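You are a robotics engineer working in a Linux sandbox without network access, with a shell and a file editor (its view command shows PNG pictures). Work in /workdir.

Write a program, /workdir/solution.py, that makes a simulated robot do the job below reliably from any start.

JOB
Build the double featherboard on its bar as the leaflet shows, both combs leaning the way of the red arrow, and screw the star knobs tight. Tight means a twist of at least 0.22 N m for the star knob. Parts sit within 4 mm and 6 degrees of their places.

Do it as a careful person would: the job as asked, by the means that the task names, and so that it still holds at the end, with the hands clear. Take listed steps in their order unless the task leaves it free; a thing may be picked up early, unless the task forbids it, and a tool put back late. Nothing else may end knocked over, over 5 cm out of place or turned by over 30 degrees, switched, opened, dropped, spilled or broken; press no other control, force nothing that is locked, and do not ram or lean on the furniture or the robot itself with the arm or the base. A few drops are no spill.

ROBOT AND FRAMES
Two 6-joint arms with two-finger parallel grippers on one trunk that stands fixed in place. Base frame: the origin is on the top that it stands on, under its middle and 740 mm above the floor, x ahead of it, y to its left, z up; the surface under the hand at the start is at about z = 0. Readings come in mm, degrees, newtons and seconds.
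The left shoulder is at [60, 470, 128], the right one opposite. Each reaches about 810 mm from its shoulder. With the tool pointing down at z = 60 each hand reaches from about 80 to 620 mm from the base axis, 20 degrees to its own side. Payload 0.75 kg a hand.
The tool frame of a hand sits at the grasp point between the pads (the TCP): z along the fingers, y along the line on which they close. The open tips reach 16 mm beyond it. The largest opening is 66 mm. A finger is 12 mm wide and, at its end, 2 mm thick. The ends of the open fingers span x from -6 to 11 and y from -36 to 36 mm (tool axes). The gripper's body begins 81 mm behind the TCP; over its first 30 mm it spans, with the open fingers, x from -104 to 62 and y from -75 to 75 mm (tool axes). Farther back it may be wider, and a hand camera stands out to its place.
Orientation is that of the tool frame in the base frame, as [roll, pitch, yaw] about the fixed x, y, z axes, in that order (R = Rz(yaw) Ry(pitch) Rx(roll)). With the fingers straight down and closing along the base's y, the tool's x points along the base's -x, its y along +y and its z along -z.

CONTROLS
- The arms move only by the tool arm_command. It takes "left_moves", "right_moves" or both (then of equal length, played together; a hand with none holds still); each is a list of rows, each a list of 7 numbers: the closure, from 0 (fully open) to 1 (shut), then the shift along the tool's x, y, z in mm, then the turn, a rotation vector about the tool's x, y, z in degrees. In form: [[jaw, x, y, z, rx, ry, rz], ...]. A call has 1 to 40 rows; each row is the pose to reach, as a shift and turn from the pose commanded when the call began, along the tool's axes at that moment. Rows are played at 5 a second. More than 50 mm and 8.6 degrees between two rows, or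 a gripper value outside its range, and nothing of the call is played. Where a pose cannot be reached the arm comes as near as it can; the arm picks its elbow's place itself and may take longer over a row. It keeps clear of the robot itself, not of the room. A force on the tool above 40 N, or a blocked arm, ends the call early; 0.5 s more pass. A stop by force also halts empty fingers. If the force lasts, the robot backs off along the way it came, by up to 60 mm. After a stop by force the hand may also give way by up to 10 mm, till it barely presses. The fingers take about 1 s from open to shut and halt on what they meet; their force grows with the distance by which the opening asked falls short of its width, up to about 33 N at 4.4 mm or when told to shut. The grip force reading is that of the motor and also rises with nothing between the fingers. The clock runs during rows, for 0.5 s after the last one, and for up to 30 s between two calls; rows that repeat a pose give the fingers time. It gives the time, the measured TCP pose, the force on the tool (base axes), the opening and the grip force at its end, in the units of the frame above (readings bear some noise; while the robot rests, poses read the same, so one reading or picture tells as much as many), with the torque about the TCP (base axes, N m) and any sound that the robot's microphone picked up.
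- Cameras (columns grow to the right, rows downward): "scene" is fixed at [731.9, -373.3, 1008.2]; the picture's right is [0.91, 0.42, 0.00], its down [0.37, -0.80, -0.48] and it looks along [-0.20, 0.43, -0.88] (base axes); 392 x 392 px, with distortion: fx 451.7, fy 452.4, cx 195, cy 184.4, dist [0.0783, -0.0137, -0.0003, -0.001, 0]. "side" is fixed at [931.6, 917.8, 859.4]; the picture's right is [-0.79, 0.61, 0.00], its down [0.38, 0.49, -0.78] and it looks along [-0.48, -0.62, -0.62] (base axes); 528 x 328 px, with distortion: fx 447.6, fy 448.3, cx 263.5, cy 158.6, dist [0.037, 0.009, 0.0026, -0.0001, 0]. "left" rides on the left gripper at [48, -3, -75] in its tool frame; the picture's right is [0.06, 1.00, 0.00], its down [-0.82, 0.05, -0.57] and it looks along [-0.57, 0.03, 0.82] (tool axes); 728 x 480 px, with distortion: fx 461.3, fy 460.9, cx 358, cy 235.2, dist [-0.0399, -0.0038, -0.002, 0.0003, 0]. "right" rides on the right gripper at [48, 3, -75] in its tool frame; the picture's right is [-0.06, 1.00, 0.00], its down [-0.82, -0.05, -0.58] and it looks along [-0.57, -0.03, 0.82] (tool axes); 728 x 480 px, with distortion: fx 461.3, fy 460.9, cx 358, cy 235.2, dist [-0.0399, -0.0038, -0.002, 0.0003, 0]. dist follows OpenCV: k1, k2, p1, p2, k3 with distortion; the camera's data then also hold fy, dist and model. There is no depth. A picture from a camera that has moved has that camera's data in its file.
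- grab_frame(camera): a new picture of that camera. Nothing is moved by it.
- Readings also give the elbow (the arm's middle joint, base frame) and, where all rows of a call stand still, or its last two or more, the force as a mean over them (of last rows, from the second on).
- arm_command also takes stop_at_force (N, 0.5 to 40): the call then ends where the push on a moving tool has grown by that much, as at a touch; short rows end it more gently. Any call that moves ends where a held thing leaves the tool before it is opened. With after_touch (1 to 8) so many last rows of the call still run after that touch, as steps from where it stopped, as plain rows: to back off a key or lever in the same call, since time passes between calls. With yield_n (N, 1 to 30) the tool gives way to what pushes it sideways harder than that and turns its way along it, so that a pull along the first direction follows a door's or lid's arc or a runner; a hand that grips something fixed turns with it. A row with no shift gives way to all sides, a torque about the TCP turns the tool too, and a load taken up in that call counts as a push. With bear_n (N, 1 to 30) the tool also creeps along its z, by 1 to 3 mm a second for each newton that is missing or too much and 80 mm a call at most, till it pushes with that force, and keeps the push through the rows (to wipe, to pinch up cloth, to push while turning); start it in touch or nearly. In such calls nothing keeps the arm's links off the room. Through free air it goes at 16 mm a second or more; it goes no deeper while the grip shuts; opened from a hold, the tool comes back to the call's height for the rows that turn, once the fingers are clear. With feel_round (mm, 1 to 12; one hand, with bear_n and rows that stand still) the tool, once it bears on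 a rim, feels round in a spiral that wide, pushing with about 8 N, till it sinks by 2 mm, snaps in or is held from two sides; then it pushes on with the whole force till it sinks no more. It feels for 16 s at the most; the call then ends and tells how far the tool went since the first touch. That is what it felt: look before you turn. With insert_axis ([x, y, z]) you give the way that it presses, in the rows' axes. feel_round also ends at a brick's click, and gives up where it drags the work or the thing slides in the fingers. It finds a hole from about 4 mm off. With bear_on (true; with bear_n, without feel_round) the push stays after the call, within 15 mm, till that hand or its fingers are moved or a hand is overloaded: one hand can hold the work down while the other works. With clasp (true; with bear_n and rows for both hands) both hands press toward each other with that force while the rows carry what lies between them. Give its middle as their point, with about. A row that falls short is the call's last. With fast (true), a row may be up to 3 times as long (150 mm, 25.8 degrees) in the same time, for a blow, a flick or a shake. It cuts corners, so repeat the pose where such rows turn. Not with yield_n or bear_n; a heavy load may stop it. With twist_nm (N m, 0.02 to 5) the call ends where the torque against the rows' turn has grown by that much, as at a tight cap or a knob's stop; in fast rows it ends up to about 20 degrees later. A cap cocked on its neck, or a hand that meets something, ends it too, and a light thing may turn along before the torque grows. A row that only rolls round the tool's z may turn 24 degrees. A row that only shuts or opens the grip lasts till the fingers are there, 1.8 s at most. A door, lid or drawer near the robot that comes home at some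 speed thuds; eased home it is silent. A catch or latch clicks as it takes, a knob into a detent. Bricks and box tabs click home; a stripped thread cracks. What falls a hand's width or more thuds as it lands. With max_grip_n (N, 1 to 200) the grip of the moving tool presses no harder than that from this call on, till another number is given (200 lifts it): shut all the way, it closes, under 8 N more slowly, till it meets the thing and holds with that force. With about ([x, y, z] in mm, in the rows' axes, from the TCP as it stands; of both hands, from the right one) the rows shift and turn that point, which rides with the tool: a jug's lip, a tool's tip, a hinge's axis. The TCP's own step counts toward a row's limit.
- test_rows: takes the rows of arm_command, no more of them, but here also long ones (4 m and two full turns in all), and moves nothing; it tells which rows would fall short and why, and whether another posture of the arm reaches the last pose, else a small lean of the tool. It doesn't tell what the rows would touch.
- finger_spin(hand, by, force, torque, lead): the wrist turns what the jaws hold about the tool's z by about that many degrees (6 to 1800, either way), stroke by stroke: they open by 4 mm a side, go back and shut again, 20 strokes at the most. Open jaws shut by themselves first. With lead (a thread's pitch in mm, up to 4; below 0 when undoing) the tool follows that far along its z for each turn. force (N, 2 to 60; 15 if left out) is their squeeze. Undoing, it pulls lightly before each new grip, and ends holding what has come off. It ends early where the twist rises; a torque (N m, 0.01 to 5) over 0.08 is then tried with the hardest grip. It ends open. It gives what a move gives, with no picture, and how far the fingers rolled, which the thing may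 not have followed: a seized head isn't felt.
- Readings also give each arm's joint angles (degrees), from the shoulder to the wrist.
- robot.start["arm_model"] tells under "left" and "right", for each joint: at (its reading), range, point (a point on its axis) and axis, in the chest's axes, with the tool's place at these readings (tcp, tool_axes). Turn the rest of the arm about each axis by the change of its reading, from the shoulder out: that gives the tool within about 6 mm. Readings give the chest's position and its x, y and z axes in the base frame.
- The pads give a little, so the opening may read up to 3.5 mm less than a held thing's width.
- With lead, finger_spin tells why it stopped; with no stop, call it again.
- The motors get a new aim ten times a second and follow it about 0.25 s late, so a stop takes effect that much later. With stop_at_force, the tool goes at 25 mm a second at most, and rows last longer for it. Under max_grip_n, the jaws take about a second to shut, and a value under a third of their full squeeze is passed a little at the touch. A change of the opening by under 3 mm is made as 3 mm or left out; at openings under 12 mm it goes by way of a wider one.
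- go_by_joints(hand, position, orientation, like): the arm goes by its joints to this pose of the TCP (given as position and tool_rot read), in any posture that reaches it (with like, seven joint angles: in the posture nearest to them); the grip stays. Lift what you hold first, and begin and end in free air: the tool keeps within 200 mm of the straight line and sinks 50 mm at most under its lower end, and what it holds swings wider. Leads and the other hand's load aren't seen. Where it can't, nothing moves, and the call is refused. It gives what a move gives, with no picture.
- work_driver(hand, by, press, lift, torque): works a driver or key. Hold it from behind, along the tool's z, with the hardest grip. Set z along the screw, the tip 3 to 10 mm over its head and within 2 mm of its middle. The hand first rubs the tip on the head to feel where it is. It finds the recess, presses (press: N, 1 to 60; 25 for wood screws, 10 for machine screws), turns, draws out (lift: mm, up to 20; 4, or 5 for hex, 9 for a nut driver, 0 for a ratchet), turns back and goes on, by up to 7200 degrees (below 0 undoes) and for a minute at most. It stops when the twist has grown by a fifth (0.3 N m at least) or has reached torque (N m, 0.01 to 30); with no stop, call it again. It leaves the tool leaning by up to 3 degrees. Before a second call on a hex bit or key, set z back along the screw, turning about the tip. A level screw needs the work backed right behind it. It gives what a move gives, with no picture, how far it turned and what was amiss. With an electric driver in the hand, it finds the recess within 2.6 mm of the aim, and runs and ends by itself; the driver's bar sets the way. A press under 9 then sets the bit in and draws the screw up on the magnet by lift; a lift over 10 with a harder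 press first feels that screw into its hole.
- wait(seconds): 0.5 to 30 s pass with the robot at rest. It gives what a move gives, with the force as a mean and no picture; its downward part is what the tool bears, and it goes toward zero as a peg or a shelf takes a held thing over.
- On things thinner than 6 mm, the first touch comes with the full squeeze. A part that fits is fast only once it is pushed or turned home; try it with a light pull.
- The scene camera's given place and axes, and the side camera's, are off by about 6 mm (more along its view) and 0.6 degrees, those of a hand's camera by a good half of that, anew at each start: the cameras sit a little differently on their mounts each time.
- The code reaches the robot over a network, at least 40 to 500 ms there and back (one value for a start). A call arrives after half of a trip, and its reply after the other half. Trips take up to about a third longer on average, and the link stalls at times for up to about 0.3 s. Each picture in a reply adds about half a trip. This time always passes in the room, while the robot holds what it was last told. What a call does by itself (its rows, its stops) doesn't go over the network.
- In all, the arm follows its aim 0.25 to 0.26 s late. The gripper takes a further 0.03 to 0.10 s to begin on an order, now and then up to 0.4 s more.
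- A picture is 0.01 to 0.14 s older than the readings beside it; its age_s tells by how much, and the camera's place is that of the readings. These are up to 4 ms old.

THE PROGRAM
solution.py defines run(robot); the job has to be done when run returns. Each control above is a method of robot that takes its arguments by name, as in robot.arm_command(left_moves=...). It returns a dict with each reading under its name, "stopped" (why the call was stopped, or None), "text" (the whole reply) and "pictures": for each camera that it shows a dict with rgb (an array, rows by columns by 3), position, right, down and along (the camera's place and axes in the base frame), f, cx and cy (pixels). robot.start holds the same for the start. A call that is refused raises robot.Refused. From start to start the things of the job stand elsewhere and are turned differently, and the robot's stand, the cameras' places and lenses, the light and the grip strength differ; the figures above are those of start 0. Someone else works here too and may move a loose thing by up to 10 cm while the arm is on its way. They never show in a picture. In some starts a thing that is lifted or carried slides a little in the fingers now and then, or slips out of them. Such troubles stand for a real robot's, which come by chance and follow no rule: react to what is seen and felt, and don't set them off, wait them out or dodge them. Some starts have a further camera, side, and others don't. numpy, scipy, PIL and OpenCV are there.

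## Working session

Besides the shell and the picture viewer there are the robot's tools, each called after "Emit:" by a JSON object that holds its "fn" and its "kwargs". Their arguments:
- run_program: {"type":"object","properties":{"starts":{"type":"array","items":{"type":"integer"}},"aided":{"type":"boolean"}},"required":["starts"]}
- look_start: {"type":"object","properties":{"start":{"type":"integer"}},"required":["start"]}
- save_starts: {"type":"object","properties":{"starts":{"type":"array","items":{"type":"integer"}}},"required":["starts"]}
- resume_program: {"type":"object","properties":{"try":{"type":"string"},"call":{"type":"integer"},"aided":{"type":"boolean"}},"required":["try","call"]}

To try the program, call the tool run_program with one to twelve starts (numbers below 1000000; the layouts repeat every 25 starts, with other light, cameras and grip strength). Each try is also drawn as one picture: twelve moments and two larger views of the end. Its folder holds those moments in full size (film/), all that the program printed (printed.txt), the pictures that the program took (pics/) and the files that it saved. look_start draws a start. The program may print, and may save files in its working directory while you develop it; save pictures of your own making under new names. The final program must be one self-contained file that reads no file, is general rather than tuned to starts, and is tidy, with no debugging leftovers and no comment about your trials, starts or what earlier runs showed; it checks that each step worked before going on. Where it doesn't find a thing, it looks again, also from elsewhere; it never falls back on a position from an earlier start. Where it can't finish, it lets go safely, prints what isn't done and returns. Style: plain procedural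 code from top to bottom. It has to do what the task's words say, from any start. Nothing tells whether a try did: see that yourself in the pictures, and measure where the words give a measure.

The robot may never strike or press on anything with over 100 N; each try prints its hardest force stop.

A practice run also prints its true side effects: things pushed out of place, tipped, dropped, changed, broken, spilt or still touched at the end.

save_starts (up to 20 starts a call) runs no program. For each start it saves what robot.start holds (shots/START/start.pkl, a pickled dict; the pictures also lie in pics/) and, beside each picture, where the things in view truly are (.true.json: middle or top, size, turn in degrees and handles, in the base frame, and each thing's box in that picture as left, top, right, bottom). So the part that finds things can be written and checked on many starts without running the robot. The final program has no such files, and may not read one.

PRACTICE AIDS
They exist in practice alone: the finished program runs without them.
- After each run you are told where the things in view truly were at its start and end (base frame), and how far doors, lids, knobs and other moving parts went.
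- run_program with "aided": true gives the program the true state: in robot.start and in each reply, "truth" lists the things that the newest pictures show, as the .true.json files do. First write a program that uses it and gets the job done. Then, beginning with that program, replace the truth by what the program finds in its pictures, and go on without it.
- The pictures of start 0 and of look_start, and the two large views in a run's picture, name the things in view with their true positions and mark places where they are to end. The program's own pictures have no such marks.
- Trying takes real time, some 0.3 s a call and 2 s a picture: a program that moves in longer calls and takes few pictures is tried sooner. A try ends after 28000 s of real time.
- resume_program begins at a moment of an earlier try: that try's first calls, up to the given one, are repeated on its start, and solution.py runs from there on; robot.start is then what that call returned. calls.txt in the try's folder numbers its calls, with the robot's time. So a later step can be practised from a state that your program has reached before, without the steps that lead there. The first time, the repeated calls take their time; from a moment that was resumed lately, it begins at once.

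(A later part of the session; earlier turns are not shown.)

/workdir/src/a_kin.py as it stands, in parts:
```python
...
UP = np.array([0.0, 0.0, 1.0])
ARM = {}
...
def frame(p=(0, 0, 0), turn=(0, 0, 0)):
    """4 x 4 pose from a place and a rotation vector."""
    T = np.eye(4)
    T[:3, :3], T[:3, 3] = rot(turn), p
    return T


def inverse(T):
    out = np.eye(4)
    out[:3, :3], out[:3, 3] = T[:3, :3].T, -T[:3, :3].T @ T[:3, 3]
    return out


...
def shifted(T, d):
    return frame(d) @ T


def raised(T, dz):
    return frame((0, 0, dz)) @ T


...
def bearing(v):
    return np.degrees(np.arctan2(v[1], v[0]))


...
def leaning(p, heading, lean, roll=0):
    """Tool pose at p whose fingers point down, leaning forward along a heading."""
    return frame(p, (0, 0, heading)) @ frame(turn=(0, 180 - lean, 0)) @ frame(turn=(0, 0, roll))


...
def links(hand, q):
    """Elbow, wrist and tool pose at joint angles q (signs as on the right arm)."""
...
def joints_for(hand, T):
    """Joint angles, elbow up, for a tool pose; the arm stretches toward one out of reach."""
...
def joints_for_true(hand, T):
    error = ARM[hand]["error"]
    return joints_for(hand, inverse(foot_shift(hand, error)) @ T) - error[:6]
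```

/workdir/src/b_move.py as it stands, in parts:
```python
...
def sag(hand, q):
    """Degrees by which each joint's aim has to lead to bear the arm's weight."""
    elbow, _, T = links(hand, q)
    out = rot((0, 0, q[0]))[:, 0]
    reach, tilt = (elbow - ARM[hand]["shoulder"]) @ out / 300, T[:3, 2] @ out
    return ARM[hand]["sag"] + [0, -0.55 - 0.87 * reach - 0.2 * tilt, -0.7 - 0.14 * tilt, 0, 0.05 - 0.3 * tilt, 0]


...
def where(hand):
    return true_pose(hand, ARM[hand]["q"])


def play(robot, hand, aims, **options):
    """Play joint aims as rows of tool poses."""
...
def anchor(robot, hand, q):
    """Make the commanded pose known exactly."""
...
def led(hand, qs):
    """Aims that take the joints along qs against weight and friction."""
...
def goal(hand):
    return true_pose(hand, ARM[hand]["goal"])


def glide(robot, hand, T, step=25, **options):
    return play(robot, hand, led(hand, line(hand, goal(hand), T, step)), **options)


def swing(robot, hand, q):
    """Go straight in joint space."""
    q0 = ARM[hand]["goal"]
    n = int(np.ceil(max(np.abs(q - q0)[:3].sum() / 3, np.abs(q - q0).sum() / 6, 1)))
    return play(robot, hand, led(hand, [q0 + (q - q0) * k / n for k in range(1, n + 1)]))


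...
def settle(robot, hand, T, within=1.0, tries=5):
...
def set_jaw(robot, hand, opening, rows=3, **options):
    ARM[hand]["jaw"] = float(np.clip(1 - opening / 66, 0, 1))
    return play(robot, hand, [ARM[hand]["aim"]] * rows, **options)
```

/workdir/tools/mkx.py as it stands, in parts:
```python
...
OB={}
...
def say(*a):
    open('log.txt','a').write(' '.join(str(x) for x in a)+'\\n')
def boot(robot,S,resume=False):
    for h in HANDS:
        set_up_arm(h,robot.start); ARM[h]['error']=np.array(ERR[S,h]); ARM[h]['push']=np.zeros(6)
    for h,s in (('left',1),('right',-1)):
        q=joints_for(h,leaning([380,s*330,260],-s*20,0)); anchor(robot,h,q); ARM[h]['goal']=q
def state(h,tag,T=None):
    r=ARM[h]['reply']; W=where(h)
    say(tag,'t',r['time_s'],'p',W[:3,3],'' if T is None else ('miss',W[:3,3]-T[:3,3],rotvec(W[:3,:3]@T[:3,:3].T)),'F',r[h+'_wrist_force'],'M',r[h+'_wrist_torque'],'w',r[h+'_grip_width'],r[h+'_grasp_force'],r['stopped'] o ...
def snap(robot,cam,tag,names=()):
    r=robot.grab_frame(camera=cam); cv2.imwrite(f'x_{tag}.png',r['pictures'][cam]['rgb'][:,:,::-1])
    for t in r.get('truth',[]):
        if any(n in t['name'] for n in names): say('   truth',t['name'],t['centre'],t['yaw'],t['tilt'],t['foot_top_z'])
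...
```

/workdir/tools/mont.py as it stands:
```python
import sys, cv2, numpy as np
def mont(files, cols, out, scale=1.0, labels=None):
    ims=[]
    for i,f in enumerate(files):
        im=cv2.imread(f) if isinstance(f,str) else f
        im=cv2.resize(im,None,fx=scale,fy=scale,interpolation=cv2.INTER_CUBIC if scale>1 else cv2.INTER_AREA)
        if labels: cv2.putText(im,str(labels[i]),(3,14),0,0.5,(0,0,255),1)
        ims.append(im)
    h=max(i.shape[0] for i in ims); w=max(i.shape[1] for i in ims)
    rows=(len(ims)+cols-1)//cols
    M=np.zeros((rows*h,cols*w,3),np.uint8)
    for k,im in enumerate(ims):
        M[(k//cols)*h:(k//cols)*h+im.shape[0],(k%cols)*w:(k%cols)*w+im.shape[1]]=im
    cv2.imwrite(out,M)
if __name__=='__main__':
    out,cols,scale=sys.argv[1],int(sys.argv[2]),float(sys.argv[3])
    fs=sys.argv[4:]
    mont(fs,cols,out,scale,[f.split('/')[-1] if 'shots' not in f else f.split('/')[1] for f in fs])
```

View /workdir/view/m.png

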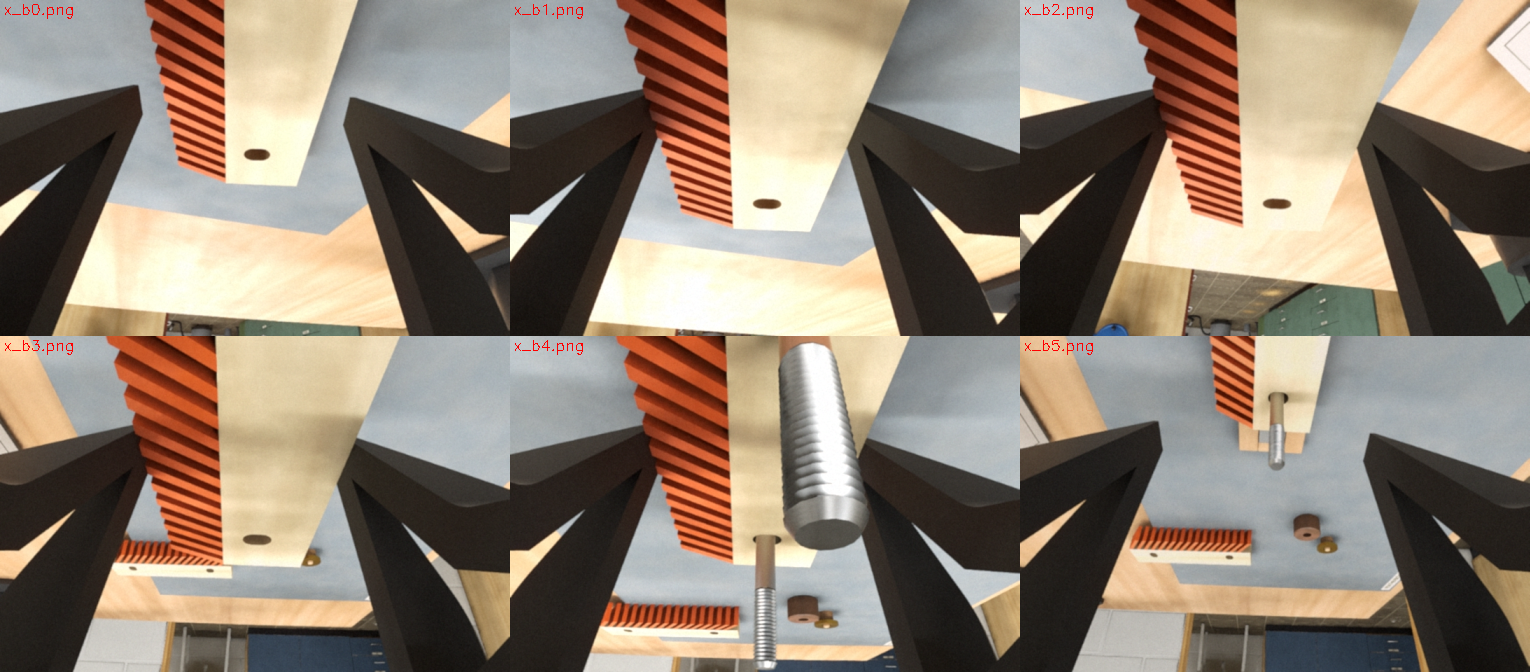

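```bash
cd /workdir; cat > src/x_e2.py <<'E'
def ok(h,T):
    q=joints_for_true(h,T); e,w,_=links(h,q); R=ARM[h]['range']
    return np.linalg.norm(w-ARM[h]['shoulder'])<594 and abs(q[5])<165 and 10<q[4]<120 and abs(q[3])<80
def grip(p,heading,lean,a=9):
    return leaning(p,heading,lean)@frame((0,0,-a))
def pick(robot,h,T,tag,opening=66,names=()):
    ARM[h]['jaw']=1-opening/66
    swing(robot,h,joints_for_true(h,raised(T,90))); glide(robot,h,raised(T,25)); settle(robot,h,raised(T,25))
    glide(robot,h,T,5); settle(robot,h,T,1.2,2); state(h,tag+' at',T); set_jaw(robot,h,0,5); state(h,'grip',T)
    W=where(h)
    glide(robot,h,raised(T,20),5);glide(robot,h,raised(T,110)); snap(robot,h,tag+'0')
    return W[2,3]-T[2,3]
def put(robot,h,H,depth,tag,names,release=True):
    swing(robot,h,joints_for_true(h,raised(H,25))); glide(robot,h,H); settle(robot,h,H,.6); state(h,tag+' hover',H); snap(robot,h,tag+'1')
    for dz in (4,8,12,16,22,30,50,70,90):
        dz=min(dz,depth)
        glide(robot,h,raised(H,-dz),3); state(h,f'down {dz}',raised(H,-dz))
        if where(h)[2,3]-H[2,3]+dz>9 or dz==depth: break
    if release:
        set_jaw(robot,h,min(66,ARM[h]['width']+14)); glide(robot,h,raised(goal(h),20),5); glide(robot,h,raised(H,35)); snap(robot,h,tag+'2',names)
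def away(robot,h):
    s=1 if h=='left' else -1
    swing(robot,h,joints_for(h,leaning([450,s*330,220],-s*20,0)))
def board(robot,h,o,bar,z,tag):
    B=frame(o[1],(0,0,o[2])); goalB=frame([bar[0]-6.8,bar[1],89+5],(0,0,90)); s=1 if h=='left' else -1
    for lean in range(0,50,5):
        G=grip([s*15,0,12],90+s*90,lean)
        if ok(h,raised(B@G,60)) and ok(h,raised(goalB@G,15)): break
    say('lean',lean)
    dz=pick(robot,h,B@G,tag); put(robot,h,raised(goalB@G,dz),94-z+3,tag,['ash']); away(robot,h)
def ring(robot,h,o,stud,z,tag,hz,names,release=True):
    p=np.array(o[1])+[0,0,hz]; t=np.array([*stud[:2],94+hz]); sh=ARM[h]['shoulder']
    for lean in range(0,60,5):
        A=grip(p,bearing(p-sh),lean); H=grip(t,bearing(t-sh),lean)
        if ok(h,raised(A,60)) and ok(h,raised(H,15)): break
    say('lean',lean)
    dz=pick(robot,h,A,tag,44); put(robot,h,raised(H,dz),94-z+3,tag,names,release); away(robot,h)
def run(robot):
    S=0; boot(robot,S)
    O=OB[S]; bar=np.array(O[8][1]); sl=bar+[0,45,0]; sr=bar-[0,45,0]
    board(robot,'left',O[1],bar,18.6,'a')
    ring(robot,'left',O[4],sl,36.6,'b',12,['walnut'])
    ring(robot,'right',O[2],sr,36.6,'c',12,['walnut'])
    board(robot,'right',O[0],bar,54.6,'d')
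    ring(robot,'left',O[5],sl,79,'e',1.5,['brass'])
    ring(robot,'right',O[3],sr,79,'f',1.5,['brass'])
E
python3 tools/mkx.py src/x_e2.py
```

```text
(no output)
```

Emit:
{"fn": "run_program", "kwargs": {"starts": [0], "aided": true}}

```text
start 0: the program ran to its end; ended at 379 s after 173 calls; force stops 0; side effects: none; picture: runs/013_start0/film.png
truly, at the start (base frame, mm): ash featherboard middle [372.0, -232.0, 18.0], turned 2.0 degrees; ash featherboard middle [445.0, 324.0, 18.0], turned -75.0 degrees; walnut spacer middle [500.0, -175.0, 18.0], turned 175.0 degrees; thick brass washer middle [530.0, -215.0, 21.0], turned 90.0 degrees; walnut spacer middle [525.0, 230.0, 18.0], turned 90.0 degrees; thick brass washer middle [530.0, 305.0, 21.0], turned 90.0 degrees; star knob middle [583.0, 146.0, 20.0], turned 35.0 degrees; star knob middle [640.0, 219.0, 20.0], turned 154.0 degrees; mitre slot bar middle [455.0, 45.0, 49.0], turned 90.0 degrees; featherboard leaflet middle [185.0, 130.0, 133.0], turned 88.0 degrees; featherboard kit board middle [500.0, 45.0, 12.0], turned 90.0 degrees
truly, at the end (base frame, mm): ash featherboard middle [378.0, 58.0, 18.0], turned 87.0 degrees; ash featherboard middle [450.0, 45.0, 28.0], turned 90.0 degrees; walnut spacer middle [456.0, 0.0, 46.0], turned -168.0 degrees; thick brass washer middle [455.0, 0.0, 56.0], turned 114.0 degrees; walnut spacer middle [456.0, 90.0, 46.0], turned 72.0 degrees; thick brass washer middle [455.0, 90.0, 56.0], turned 61.0 degrees; star knob middle [583.0, 146.0, 20.0], turned 35.0 degrees; star knob middle [640.0, 219.0, 20.0], turned 154.0 degrees; mitre slot bar middle [455.0, 45.0, 49.0], turned 90.0 degrees; featherboard leaflet middle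 [185.0, 130.0, 133.0], turned 88.0 degrees; featherboard kit board middle [500.0, 45.0, 12.0], turned 90.0 degrees
```

```bash
cd /workdir/runs/013_start0; grep -v "^down\|truth" log.txt | sed "s/array//g; s/'miss', //" | cut -c1-170; grep -A12 "^d hover" log.txt | sed "s/array//g; s/'miss', //" | cut -c1-170; python3 ../../tools/mont.py ../../view/m.png 4 0.5 x_[bcde]*.png
```

```text
lean 5
a at t 18.7 p [449.07 308.8   29.46] (([ 0.64, -0.73, -0.51]), ([-0.01,  0.08,  0.02])) F [0.0, -0.4, -0.7] M [-0.03, -0.03, -0.01] w 66.1 0.0 
grip t 20.5 p [449.16 308.41  29.56] (([ 0.74, -1.12, -0.41]), ([-0.11,  0.05,  0.12])) F [1.1, -0.5, 0.2] M [-0.02, -0.05, 0.02] w 57.0 32.8 
a hover t 50.4 p [448.7   61.07 113.91] (([ 0.42,  0.5 , -0.64]), ([0.17, 0.05, 0.14])) F [-1.1, 0.6, -1.9] M [-0.01, -0.04, -0.06] w 57.0 32.6 
lean 0
b at t 92.0 p [524.61 230.4   29.64] (([-0.49,  0.32, -0.36]), ([ 0.04, -0.05, -0.15])) F [-1.3, 0.9, -0.4] M [0.03, -0.01, 0.0] w 44.1 0.0 
grip t 93.9 p [524.51 230.    30.33] (([-0.59, -0.08,  0.33]), ([-0.04, -0.  , -0.14])) F [-1.4, 0.5, -0.1] M [-0.04, -0.05, 0.02] w 27.0 33.3 
b hover t 116.1 p [454.75  89.36 114.32] (([-0.33, -0.43, -1.01]), ([-0.1 ,  0.13,  0.11])) F [0.4, 0.0, -0.5] M [-0.02, -0.04, 0.0] w 27.0 33.1 
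lean 15
c at t 152.0 p [ 497.73 -175.98   28.8 ] (([-0.34,  0.76, -0.89]), ([-0.09,  0.25,  0.06])) F [0.6, 0.3, -0.4] M [0.01, 0.0, 0.04] w 44.1 0.0 
grip t 154.1 p [ 498.23 -176.79   29.31] (([ 0.17, -0.05, -0.38]), ([-0.34,  0.1 ,  0.08])) F [-1.2, -0.4, 0.3] M [0.05, 0.0, -0.03] w 26.6 33.2 
c hover t 179.1 p [454.17  -2.   111.5 ] (([ 0.59, -0.  , -2.81]), ([-0.  ,  0.03, -0.09])) F [2.0, 3.4, 0.1] M [0.01, 0.03, -0.02] w 26.6 33.6 
lean 30
d at t 220.0 p [ 352.39 -233.22   29.82] (([0.38, 0.19, 1.02]), ([ 0.31, -0.12,  0.01])) F [1.0, 0.4, 0.6] M [-0.02, 0.01, 0.0] w 66.1 0.0 
grip t 221.8 p [ 352.18 -233.32   29.81] (([0.17, 0.09, 1.02]), ([ 0.4 , -0.02, -0.14])) F [0.3, -1.2, 0.5] M [0.02, -0.13, 0.02] w 57.0 33.1 
d hover t 247.3 p [448.27  25.13 114.31] (([-0.01, -0.16, -0.5 ]), ([-0.16, -0.08,  0.31])) F [0.4, -0.1, -0.7] M [-0.02, -0.02, 0.0] w 57.0 33.2 
lean 0
e at t 287.4 p [530.65 305.6   28.18] (([ 0.42,  0.39, -1.32]), ([ 0.09, -0.08, -0.11])) F [-0.5, 1.2, -1.0] M [0.01, -0.03, -0.05] w 43.7 0.0 
grip t 289.5 p [531.05 305.19  28.3 ] (([ 0.82, -0.02, -1.2 ]), ([ 0.06, -0.18, -0.22])) F [1.4, -0.2, -1.4] M [0.04, 0.04, -0.01] w 22.4 33.0 
e hover t 307.6 p [455.56  90.11 103.54] (([0.48, 0.32, 0.24]), ([ 0.05, -0.01, -0.04])) F [1.6, -0.5, 0.0] M [-0.02, -0.02, -0.01] w 22.4 32.7 
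lean 15
f at t 339.3 p [ 529.73 -216.32   30.1 ] (([ 1.32, -0.18,  0.91]), ([-0.04,  0.02, -0.22])) F [1.0, -0.3, -0.7] M [-0.03, 0.03, -0.01] w 44.1 0.1 
grip t 341.6 p [ 529.32 -215.51   30.2 ] (([0.91, 0.63, 1.01]), ([ 0.31,  0.18, -0.31])) F [0.7, 0.7, 0.8] M [-0.04, 0.02, -0.01] w 22.8 33.4 
f hover t 360.9 p [453.8   -1.99 106.29] (([0.22, 0.  , 1.09]), ([ 0.22, -0.18, -0.19])) F [1.1, 0.3, 0.0] M [-0.03, 0.04, 0.0] w 22.8 32.6 
d hover t 247.3 p [448.27  25.13 114.31] (([-0.01, -0.16, -0.5 ]), ([-0.16, -0.08,  0.31])) F [0.4, -0.1, -0.7] M [-0.02, -0.02, 0.0] w 57.0 33.2 
down 4 t 248.7 p [448.27  25.55 111.3 ] (([-0.01,  0.26,  0.49]), ([ 0.14, -0.09,  0.22])) F [-1.0, 0.3, -0.2] M [-0.05, -0.02, -0.01] w 57.0 32.5 
down 8 t 249.8 p [448.86  26.78 109.39] (([0.58, 1.49, 2.58]), ([ 0.64, -0.29,  0.12])) F [1.6, 2.2, 4.9] M [-0.19, -0.06, -0.09] w 57.0 32.9 
down 12 t 250.8 p [448.96  26.89 109.29] (([0.68, 1.6 , 6.48]), ([ 0.84, -0.3 ,  0.12])) F [1.5, 0.1, 8.3] M [-0.24, 0.04, -0.05] w 57.0 32.9 
down 16 t 251.9 p [449.36  27.2  109.28] (([ 1.08,  1.91, 10.47]), ([ 1.03, -0.48,  0.12])) F [0.4, -0.2, 9.3] M [-0.21, 0.04, -0.01] w 57.0 32.1 
   truth ash featherboard [378.0, 58.0, 18.0] 87.0 0 [9.0, 27.0]
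   truth ash featherboard [450.0, 45.0, 28.0] 90.0 0 [19.0, 37.0]
   truth thick brass washer [530.0, -215.0, 21.0] 90.0 0 [19.0, 22.0]
   truth thick brass washer [530.0, 305.0, 21.0] 90.0 0 [19.0, 22.0]
lean 0
e at t 287.4 p [530.65 305.6   28.18] (([ 0.42,  0.39, -1.32]), ([ 0.09, -0.08, -0.11])) F [-0.5, 1.2, -1.0] M [0.01, -0.03, -0.05] w 43.7 0.0 
grip t 289.5 p [531.05 305.19  28.3 ] (([ 0.82, -0.02, -1.2 ]), ([ 0.06, -0.18, -0.22])) F [1.4, -0.2, -1.4] M [0.04, 0.04, -0.01] w 22.4 33.0 
e hover t 307.6 p [455.56  90.11 103.54] (([0.48, 0.32, 0.24]), ([ 0.05, -0.01, -0.04])) F [1.6, -0.5, 0.0] M [-0.02, -0.02, -0.01] w 22.4 32.7 
```

View /workdir/view/m.png

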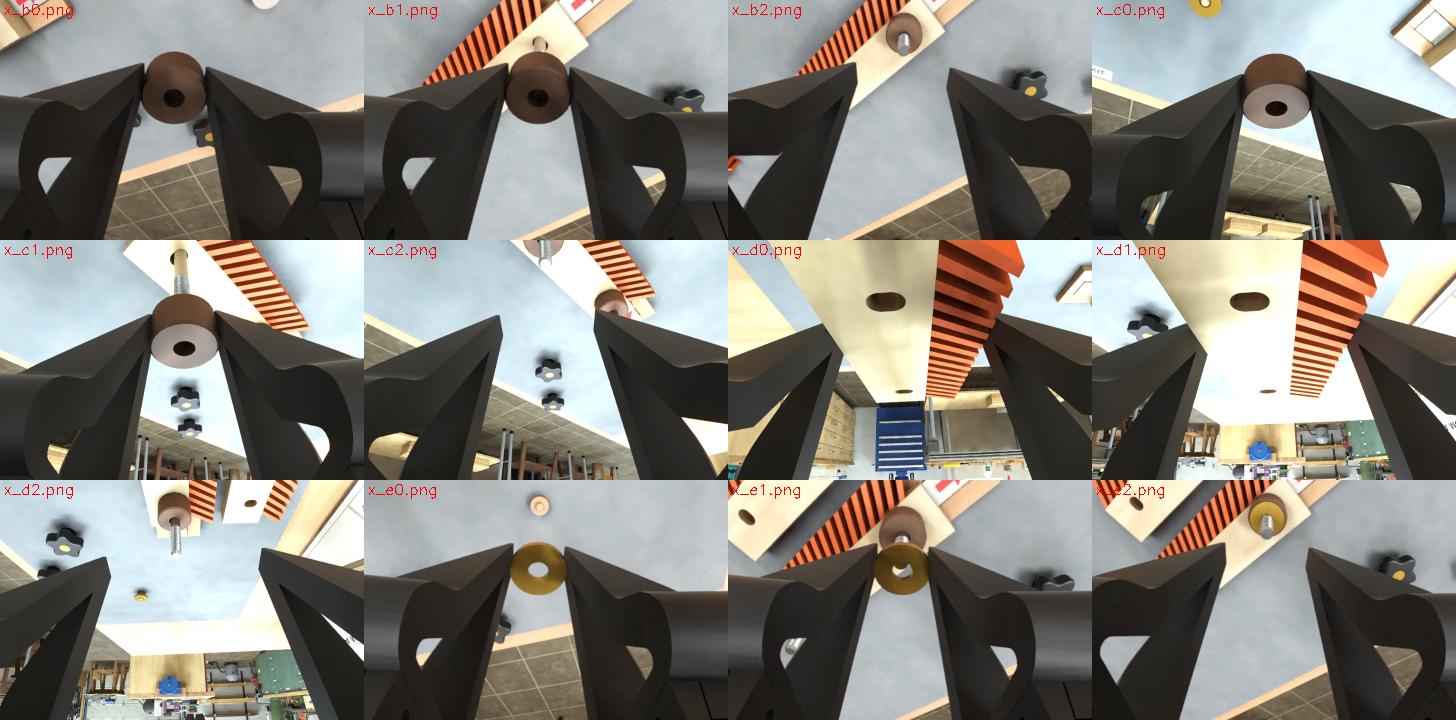

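```bash
cd /workdir; python3 - <<'E'
s=open('src/x_e2.py').read()
a=s.index('def put('); b=s.index('def away')
s=s[:a]+'''def put(robot,h,H,depth,tag,names,release=True):
    swing(robot,h,joints_for_true(h,raised(H,25))); glide(robot,h,H); settle(robot,h,H,.6); state(h,tag+' hover',H); snap(robot,h,tag+'1')
    glide(robot,h,raised(H,-11),1.5); state(h,'touch',H)
    for rad in (2,3,4):
        if where(h)[2,3]-H[2,3]<-8: break
        qs=[joints_for_true(h,shifted(H,[rad*np.cos(a)*min(1,a/6),rad*np.sin(a)*min(1,a/6),-11])) for a in np.arange(1,21)*np.pi/5]+[joints_for_true(h,raised(H,-11))]
        play(robot,h,led(h,qs)); state(h,f'spiral {rad}',H)
    for dz in (16,22,30,50,70,90):
        dz=min(dz,depth)
        glide(robot,h,raised(H,-dz),3); state(h,f'down {dz}',raised(H,-dz))
        if where(h)[2,3]-H[2,3]+dz>9 or dz==depth: break
    if release:
        set_jaw(robot,h,min(66,ARM[h]['width']+14)); glide(robot,h,raised(goal(h),20),5); glide(robot,h,raised(H,35)); snap(robot,h,tag+'2',names)
'''+s[b:]
s+='''    h='left'; o=O[6]
    p=np.array(o[1])+[0,0,16]; t=np.array([*sl[:2],94+16]); sh=ARM[h]['shoulder']
    for k in range(2):
        snap(robot,'scene','s%d'%k)
    A=grip(p,bearing(p-sh),15,5); H=grip(t,bearing(t-sh),15,5)
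    dz=pick(robot,h,A,'g',56); H=raised(H,dz)
    swing(robot,h,joints_for_true(h,raised(H,25))); glide(robot,h,H); settle(robot,h,H,.6); state(h,'hover',H); snap(robot,h,'g1',['knob'])
    for d in (4,8,12,15):
        glide(robot,h,raised(H,-d),1.5); state(h,f'touch {d}',H)
    snap(robot,h,'g2',['knob'])
    ax=frame([*sl[:2],0]); C=raised(H,-15)
    def arc(a0,a1,dz=0): 
        n=int(np.ceil(abs(a1-a0)/7)); return [joints_for_true(h,raised(ax@frame(turn=(0,0,a))@inverse(ax)@C,dz)) for a in np.linspace(a0,a1,n+1)[1:]]
    play(robot,h,led(h,arc(0,72))); state(h,'back',H); snap(robot,h,'g3',['knob'])
    for k in range(14):
        play(robot,h,led(h,arc(72,-72))); state(h,f'stroke {k}',H)
        set_jaw(robot,h,52); 
        if k<3 or k%3==0: snap(robot,h,f'h{k:02d}',['knob'])
        play(robot,h,led(h,arc(-72,72,4))); set_jaw(robot,h,0,4); state(h,'regrip',H)
    set_jaw(robot,h,60); glide(robot,h,raised(goal(h),50)); snap(robot,h,'i',['knob'])
'''
open('src/x_e3.py','w').write(s)
E
python3 tools/mkx.py src/x_e3.py
```

```text
(no output)
```

Emit:
{"fn": "run_program", "kwargs": {"starts": [0], "aided": true}}

```text
start 0: the program ran to its end; ended at 713 s after 276 calls; force stops 2, the hardest at 41 N; side effects: feather washer on the floor; picture: runs/014_start0/film.png
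truly, at the start (base frame, mm): ash featherboard middle [372.0, -232.0, 18.0], turned 2.0 degrees; ash featherboard middle [445.0, 324.0, 18.0], turned -75.0 degrees; walnut spacer middle [500.0, -175.0, 18.0], turned 175.0 degrees; thick brass washer middle [530.0, -215.0, 21.0], turned 90.0 degrees; walnut spacer middle [525.0, 230.0, 18.0], turned 90.0 degrees; thick brass washer middle [530.0, 305.0, 21.0], turned 90.0 degrees; star knob middle [583.0, 146.0, 20.0], turned 35.0 degrees; star knob middle [640.0, 219.0, 20.0], turned 154.0 degrees; mitre slot bar middle [455.0, 45.0, 49.0], turned 90.0 degrees; featherboard leaflet middle [185.0, 130.0, 133.0], turned 88.0 degrees; featherboard kit board middle [500.0, 45.0, 12.0], turned 90.0 degrees
truly, at the end (base frame, mm): ash featherboard middle [448.0, 47.0, 64.0], turned 92.0 degrees; ash featherboard middle [447.0, 47.0, 28.0], turned 90.0 degrees; walnut spacer middle [454.0, 1.0, 46.0], turned -169.0 degrees; thick brass washer middle [535.0, 39.0, 11.0], turned -4.0 degrees; walnut spacer middle [455.0, 91.0, 46.0], turned 71.0 degrees; thick brass washer middle [1356.0, 412.0, -738.0], turned -64.0 degrees; star knob middle [498.0, -11.0, 20.0], turned 100.0 degrees; star knob middle [640.0, 219.0, 20.0], turned 154.0 degrees; mitre slot bar middle [455.0, 46.0, 49.0], turned 90.0 degrees; featherboard kit board middle [500.0, 45.0, 12.0], turned 90.0 degrees; featherboard leaflet middle [178.0, 115.0, 133.0], turned 90.0 degrees
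```

```bash
cd /workdir/runs/014_start0; grep -v "^down\|^grip\|at t" log.txt | sed "s/array//g; s/'miss', //; s/, (\[[^]]*\]))//" | cut -c1-170 | grep -v "truth ash\|truth wal\|640.0, 219" | head -80; cat printed.txt | tail
```

```text
lean 5
a hover t 42.0 p [448.4   60.67 113.5 ] (([ 0.12,  0.1 , -1.15]) F [-0.2, 0.2, -1.6] M [0.01, -0.01, 0.03] w 57.0 32.6 
touch t 44.5 p [447.91  60.54 101.51] (([ -0.37,  -0.03, -13.14]) F [4.1, -4.4, -0.6] M [0.03, 0.05, 0.03] w 57.0 32.1 
   truth thick brass washer [530.0, -215.0, 21.0] 90.0 0 [19.0, 22.0]
   truth thick brass washer [530.0, 305.0, 21.0] 90.0 0 [19.0, 22.0]
lean 0
b hover t 117.1 p [454.95  89.53 120.23] (([-0.13, -0.26,  2.77]) F [-1.8, 1.5, -0.9] M [0.01, -0.01, -0.01] w 27.0 32.9 
touch t 119.6 p [456.55  88.26 112.5 ] (([ 1.47, -1.53, -4.96]) F [3.2, -1.8, 0.7] M [-0.01, 0.03, 0.01] w 27.0 33.1 
spiral 2 t 124.5 p [457.06  89.18 111.  ] (([ 1.98, -0.61, -6.46]) F [2.8, -2.7, 3.8] M [0.02, 0.03, 0.0] w 27.0 33.4 
spiral 3 t 129.4 p [455.86  89.19 106.14] (([  0.78,  -0.6 , -11.33]) F [3.9, -4.1, -0.4] M [-0.01, 0.06, -0.03] w 27.0 32.4 
lean 15
c hover t 179.8 p [453.85  -2.4  115.2 ] (([ 0.27, -0.4 , -0.68]) F [0.4, -1.0, -0.4] M [0.01, 0.04, 0.0] w 26.6 33.3 
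touch t 182.3 p [454.7   -1.9  105.59] (([  1.12,   0.1 , -10.3 ]) F [3.5, 4.7, 0.1] M [-0.05, 0.04, -0.01] w 26.6 33.1 
lean 30
d hover t 265.8 p [448.97  24.54 115.5 ] (([ 0.69, -0.75,  1.78]) F [-2.5, -2.3, -1.4] M [-0.02, -0.04, 0.01] w 57.0 32.8 
touch t 268.5 p [449.86  26.89 108.58] (([ 1.58,  1.6 , -5.14]) F [0.4, 1.3, 4.1] M [-0.2, 0.04, -0.03] w 57.0 32.7 
spiral 2 t 273.4 p [449.86  25.69 108.7 ] (([ 1.58,  0.4 , -5.03]) F [3.3, 2.8, -0.1] M [-0.08, 0.0, 0.03] w 57.0 32.6 
spiral 3 t 278.3 p [450.26  24.29 108.61] (([ 1.98, -1.  , -5.12]) F [0.8, 1.4, -1.0] M [0.1, -0.03, 0.01] w 57.0 32.7 
spiral 4 t 283.1 p [451.07  25.28 109.  ] (([ 2.79, -0.01, -4.73]) F [2.4, 2.0, -1.7] M [-0.03, 0.04, 0.02] w 57.0 32.2 
   truth thick brass washer [530.0, -215.0, 21.0] 90.0 0 [19.0, 22.0]
   truth thick brass washer [530.0, 305.0, 21.0] 90.0 0 [19.0, 22.0]
lean 0
e hover t 336.9 p [455.94  87.34 121.77] (([ 0.86, -2.45, 17.27]) F [-4.2, 1.9, 28.5] M [0.14, 0.08, -0.04] w 22.4 32.7 
touch t 338.5 p [456.23  87.24 122.09] (([ 1.15, -2.55, 17.59]) F [-0.7, 0.1, 3.8] M [0.03, -0.03, 0.04] w 22.4 33.2 stopped in row 4 (left hand): the force on the tool p
spiral 2 t 343.4 p [457.64  87.13 122.21] (([ 2.56, -2.66, 17.71]) F [3.8, -2.7, 1.0] M [0.03, -0.02, -0.05] w 22.4 32.7 
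spiral 3 t 348.5 p [458.44  86.93 122.22] (([ 3.36, -2.86, 17.73]) F [4.1, -2.9, 2.2] M [0.05, 0.01, -0.02] w 22.4 33.3 
spiral 4 t 353.3 p [458.04  87.95 122.26] (([ 2.96, -1.84, 17.76]) F [5.0, -3.7, 1.6] M [0.06, 0.01, -0.05] w 22.4 32.6 
   truth thick brass washer [530.0, -215.0, 21.0] 90.0 0 [19.0, 22.0]
   truth thick brass washer [460.0, 89.0, 108.0] 59.0 0 [107.0, 110.0]
lean 15
f hover t 413.2 p [455.15   1.87 123.89] (([ 1.57,  3.86, 19.9 ]) F [-0.3, 0.6, 25.9] M [-0.18, -0.01, 0.05] w 22.8 32.6 
touch t 416.1 p [455.46   1.6  124.56] (([ 1.88,  3.6 , 20.57]) F [-1.5, -2.1, 2.1] M [-0.04, 0.01, 0.01] w 22.8 33.1 stopped in row 8 (right hand): the force on the tool
spiral 2 t 421.0 p [457.27   2.8  124.65] (([ 3.69,  4.79, 20.66]) F [4.3, 4.5, 3.1] M [-0.05, 0.04, 0.04] w 22.8 33.1 
spiral 3 t 425.9 p [457.56   1.5  124.47] (([ 3.98,  3.49, 20.48]) F [2.5, 2.8, 0.5] M [-0.01, 0.07, 0.01] w 22.8 33.0 
spiral 4 t 430.8 p [458.56   2.31 124.74] (([ 4.98,  4.31, 20.75]) F [4.1, 4.9, 3.6] M [-0.02, -0.01, 0.01] w 22.8 33.3 
   truth thick brass washer [459.0, 4.0, 108.0] 111.0 0 [107.0, 110.0]
   truth thick brass washer [459.0, 89.0, 108.0] 59.0 0 [107.0, 110.0]
hover t 502.4 p [451.81  92.21 105.85] (([-2.34,  1.52, -6.6 ]) F [-0.5, 1.2, 6.7] M [-0.03, -0.06, 0.01] w 27.0 33.1 
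   truth star knob [464.0, 85.0, 97.0] 38.0 3 [85.0, 109.0]
touch 4 t 503.9 p [452.76  89.39 104.13] (([-1.39, -1.3 , -8.32]) F [1.6, 0.3, 11.6] M [-0.02, 0.04, 0.02] w 27.0 33.4 
touch 8 t 505.2 p [452.65  88.78 101.23] (([ -1.5 ,  -1.91, -11.22]) F [2.8, -1.8, 7.3] M [-0.03, -0.02, 0.01] w 27.0 32.9 
touch 12 t 506.4 p [453.52  87.57  98.77] (([ -0.63,  -3.11, -13.68]) F [2.5, -2.6, 9.3] M [0.02, 0.0, 0.02] w 27.0 33.1 
touch 15 t 507.7 p [454.2   86.67  97.1 ] (([  0.05,  -4.02, -15.35]) F [3.3, -3.3, 9.5] M [0.04, 0.05, -0.04] w 27.0 33.1 
   truth star knob [466.0, 79.0, 88.0] 38.0 2 [76.0, 100.0]
back t 510.9 p [458.15  94.34  93.16] (([  4.  ,   3.65, -19.29]) F [0.5, 3.8, 5.6] M [-0.05, -0.09, -0.08] w 27.0 32.6 
   truth star knob [469.0, 105.0, 84.0] 110.0 0 [73.0, 95.0]
stroke 0 t 515.0 p [454.57  90.24  90.13] (([  0.43,  -0.45, -22.32]) F [2.2, -1.5, -2.3] M [0.13, -0.15, -0.02] w 9.9 32.9 stopped in row 14 (left hand): the held thing 
   truth star knob [498.0, -11.0, 20.0] 100.0 0 [9.0, 31.0]
regrip t 528.3 p [452.89  86.74  92.85] (([ -1.26,  -3.95, -19.6 ]) F [1.3, -0.4, -0.6] M [-0.08, -0.12, 0.0] w 9.9 33.2 
stroke 1 t 533.2 p [452.84  92.21  92.42] (([ -1.31,   1.52, -20.03]) F [0.8, 0.5, 0.0] M [0.11, -0.21, 0.03] w 6.8 32.9 
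   truth star knob [498.0, -11.0, 20.0] 100.0 0 [9.0, 31.0]
regrip t 542.5 p [452.62  86.83  89.65] (([ -1.52,  -3.86, -22.8 ]) F [0.6, 1.4, 0.6] M [-0.16, -0.16, -0.05] w 6.8 32.9 
stroke 2 t 547.4 p [452.53  93.6   90.54] (([ -1.61,   2.91, -21.91]) F [-0.9, 1.1, 0.2] M [0.03, -0.17, 0.04] w 6.5 33.2 
   truth star knob [498.0, -11.0, 20.0] 100.0 0 [9.0, 31.0]
regrip t 556.6 p [453.43  86.    89.57] (([ -0.72,  -4.69, -22.88]) F [2.2, -2.0, 3.5] M [-0.04, -0.11, -0.06] w 6.8 32.9 
stroke 3 t 561.6 p [451.92  92.39  90.35] (([ -2.23,   1.7 , -22.1 ]) F [0.2, 0.5, 0.6] M [0.12, -0.24, 0.02] w 6.8 32.7 
   truth star knob [498.0, -11.0, 20.0] 100.0 0 [9.0, 31.0]
regrip t 570.7 p [453.74  85.87  93.53] (([ -0.41,  -4.82, -18.92]) F [4.0, -4.3, 5.4] M [-0.03, -0.12, -0.06] w 6.8 32.9 
stroke 4 t 575.6 p [452.33  91.91  93.03] (([ -1.82,   1.22, -19.42]) F [-1.0, 0.6, -0.7] M [0.11, -0.17, 0.0] w 6.8 33.0 
regrip t 584.5 p [452.73  87.01  89.52] (([ -1.42,  -3.68, -22.93]) F [-0.3, -0.1, 0.5] M [-0.12, -0.16, -0.03] w 6.8 32.7 
stroke 5 t 589.5 p [452.34  92.2   90.29] (([ -1.81,   1.52, -22.16]) F [0.1, -0.2, -0.4] M [0.14, -0.27, 0.05] w 6.8 32.9 
regrip t 598.3 p [451.62  84.34  92.  ] (([ -2.52,  -6.34, -20.45]) F [3.3, -2.7, 1.2] M [-0.06, -0.13, -0.08] w 6.8 33.1 
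stroke 6 t 603.2 p [452.84  93.91  91.73] (([ -1.31,   3.23, -20.72]) F [-0.6, 2.1, -0.2] M [0.03, -0.13, 0.04] w 6.5 33.4 
   truth star knob [498.0, -11.0, 20.0] 100.0 0 [9.0, 31.0]
regrip t 612.4 p [453.14  86.59  90.37] (([ -1.01,  -4.1 , -22.08]) F [1.2, 0.2, 0.0] M [-0.1, -0.25, -0.04] w 6.8 33.0 
stroke 7 t 617.3 p [452.03  92.7   90.03] (([ -2.12,   2.01, -22.42]) F [0.5, -1.2, -1.0] M [0.08, -0.3, 0.01] w 6.8 32.8 
regrip t 626.1 p [453.33  85.28  89.69] (([ -0.82,  -5.41, -22.76]) F [2.9, -2.7, 3.4] M [0.01, -0.12, -0.08] w 6.8 33.1 
stroke 8 t 631.1 p [452.02  92.27  90.05] (([ -2.12,   1.59, -22.4 ]) F [-0.8, -0.1, -0.7] M [0.05, -0.21, 0.04] w 6.8 32.9 
regrip t 639.9 p [453.04  85.36  89.71] (([ -1.11,  -5.33, -22.74]) F [5.3, -5.5, 2.0] M [-0.06, -0.14, -0.08] w 6.8 33.0 
stroke 9 t 644.9 p [451.94  92.49  89.91] (([ -2.21,   1.8 , -22.54]) F [0.7, -0.5, 0.1] M [0.13, -0.28, -0.02] w 6.8 33.1 
   truth star knob [498.0, -11.0, 20.0] 100.0 0 [9.0, 31.0]
regrip t 654.3 p [453.14  87.71  91.44] (([ -1.01,  -2.98, -21.01]) F [0.7, -0.6, -0.7] M [-0.12, -0.23, 0.02] w 6.8 32.9 
stroke 10 t 659.2 p [452.44  92.73  91.41] (([ -1.71,   2.04, -21.05]) F [-0.2, 0.0, 0.0] M [0.14, -0.22, 0.05] w 6.8 33.3 
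regrip t 668.4 p [452.93  85.68  91.06] (([ -1.22,  -5.01, -21.39]) F [2.6, -3.3, 1.5] M [-0.04, -0.15, -0.09] w 6.8 33.0 
stroke 11 t 673.3 p [451.83  92.88  90.85] (([ -2.32,   2.19, -21.6 ]) F [-0.7, -0.2, 0.7] M [0.12, -0.26, 0.04] w 6.8 32.7 
regrip t 682.2 p [453.75  86.48  89.9 ] (([ -0.4 ,  -4.21, -22.55]) F [4.6, -4.4, 2.5] M [0.02, -0.14, -0.04] w 6.8 33.4 
stroke 12 t 687.1 p [452.03  93.3   89.94] (([ -2.12,   2.61, -22.51]) F [-0.3, -1.2, 0.8] M [0.18, -0.21, 0.03] w 6.8 33.0 
   truth star knob [498.0, -11.0, 20.0] 100.0 0 [9.0, 31.0]
regrip t 696.2 p [453.04  86.07  90.3 ] (([ -1.11,  -4.62, -22.15]) F [3.0, -2.3, -0.9] M [-0.03, -0.19, -0.06] w 6.8 32.9 
stroke 13 t 701.1 p [451.53  92.8   90.23] (([ -2.62,   2.11, -22.22]) F [0.8, -0.6, -1.0] M [0.16, -0.3, 0.04] w 6.8 32.4 
```

View /workdir/runs/014_start0/film.png

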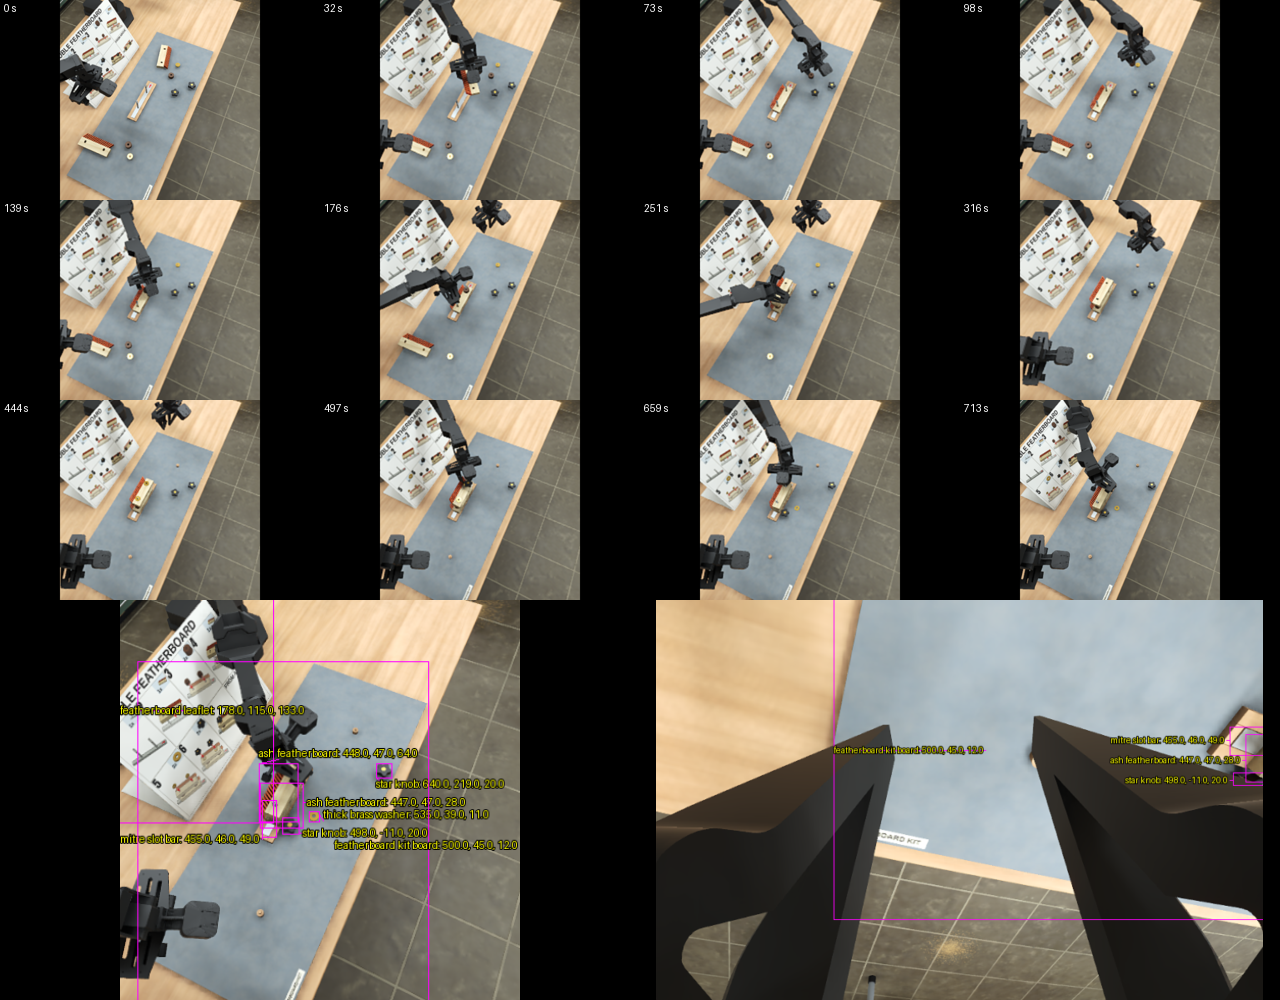

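```bash
cd /workdir; python3 - <<'E'
s=open('src/x_e2.py').read()
a=s.index('def put('); b=s.index('def away')
s=s[:a]+'''def put(robot,h,H,depth,tag,names,release=True):
    swing(robot,h,joints_for_true(h,raised(H,25)))
    for k,off in enumerate([(0,2.5),(0,-2.5),(3,0),(-3,3),(0,0)]):
        A=shifted(H,[*off,0])
        glide(robot,h,A); settle(robot,h,A,.8); state(h,tag+f' hover {off}',H)
        ax=where(h)[:3,:3].T@-UP
        r=play(robot,h,[ARM[h]['aim']]*3,bear_n=8,feel_round=5,insert_axis=ax.tolist()); state(h,'felt',H)
        say('   ',r['text'].split('time_s')[0][:400].strip(), r['text'].split('chest axes')[-1][55:400])
        W=where(h)
        if k==4: break
        if k==0:
            play(robot,h,[ARM[h]['aim']]*5); state(h,'still',H)
        # straight back up
        q0=ARM[h]['q']; ARM[h]['aim']=q0+sag(h,q0); ARM[h]['goal']=q0
        glide(robot,h,raised(W,H[2,3]-W[2,3]+20),5); state(h,'up',H)
        ARM[h]['goal']=ARM[h]['q']; anchor(robot,h,ARM[h]['q']+sag(h,ARM[h]['q'])); snap(robot,h,tag+str(k),names)
    set_jaw(robot,h,min(66,ARM[h]['width']+14))
    q0=ARM[h]['q']; ARM[h]['aim']=q0+sag(h,q0); ARM[h]['goal']=q0
    glide(robot,h,raised(W,H[2,3]-W[2,3]+35),5); state(h,'up',H); anchor(robot,h,ARM[h]['aim']); snap(robot,h,tag+'9',names)
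'''+s[b:]
s=s[:s.index("    ring(robot,'left',O[5]")]
open('src/x_e4.py','w').write(s)
E
python3 tools/mkx.py src/x_e4.py
```

```text
(no output)
```

Emit:
{"fn": "run_program", "kwargs": {"starts": [0], "aided": true}}

```text
start 0: the program ran to its end; ended at 867 s after 231 calls; force stops 0; side effects: feather bar tipped; picture: runs/015_start0/film.png
truly, at the start (base frame, mm): ash featherboard middle [372.0, -232.0, 18.0], turned 2.0 degrees; ash featherboard middle [445.0, 324.0, 18.0], turned -75.0 degrees; walnut spacer middle [500.0, -175.0, 18.0], turned 175.0 degrees; thick brass washer middle [530.0, -215.0, 21.0], turned 90.0 degrees; walnut spacer middle [525.0, 230.0, 18.0], turned 90.0 degrees; thick brass washer middle [530.0, 305.0, 21.0], turned 90.0 degrees; star knob middle [583.0, 146.0, 20.0], turned 35.0 degrees; star knob middle [640.0, 219.0, 20.0], turned 154.0 degrees; mitre slot bar middle [455.0, 45.0, 49.0], turned 90.0 degrees; featherboard leaflet middle [185.0, 130.0, 133.0], turned 88.0 degrees; featherboard kit board middle [500.0, 45.0, 12.0], turned 90.0 degrees
truly, at the end (base frame, mm): ash featherboard middle [518.0, 54.0, 18.0], turned 89.0 degrees; ash featherboard middle [436.0, 44.0, 31.0], turned 90.0 degrees; walnut spacer middle [430.0, -1.0, 49.0], turned -158.0 degrees; thick brass washer middle [529.0, -216.0, 21.0], turned 90.0 degrees; walnut spacer middle [430.0, 89.0, 49.0], turned 93.0 degrees; thick brass washer middle [529.0, 304.0, 21.0], turned 90.0 degrees; star knob middle [582.0, 145.0, 20.0], turned 35.0 degrees; star knob middle [639.0, 218.0, 20.0], turned 154.0 degrees; mitre slot bar middle [433.0, 44.0, 46.0], turned 90.0 degrees; featherboard leaflet middle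 [185.0, 130.0, 133.0], turned 88.0 degrees; featherboard kit board middle [499.0, 44.0, 12.0], turned 90.0 degrees
```

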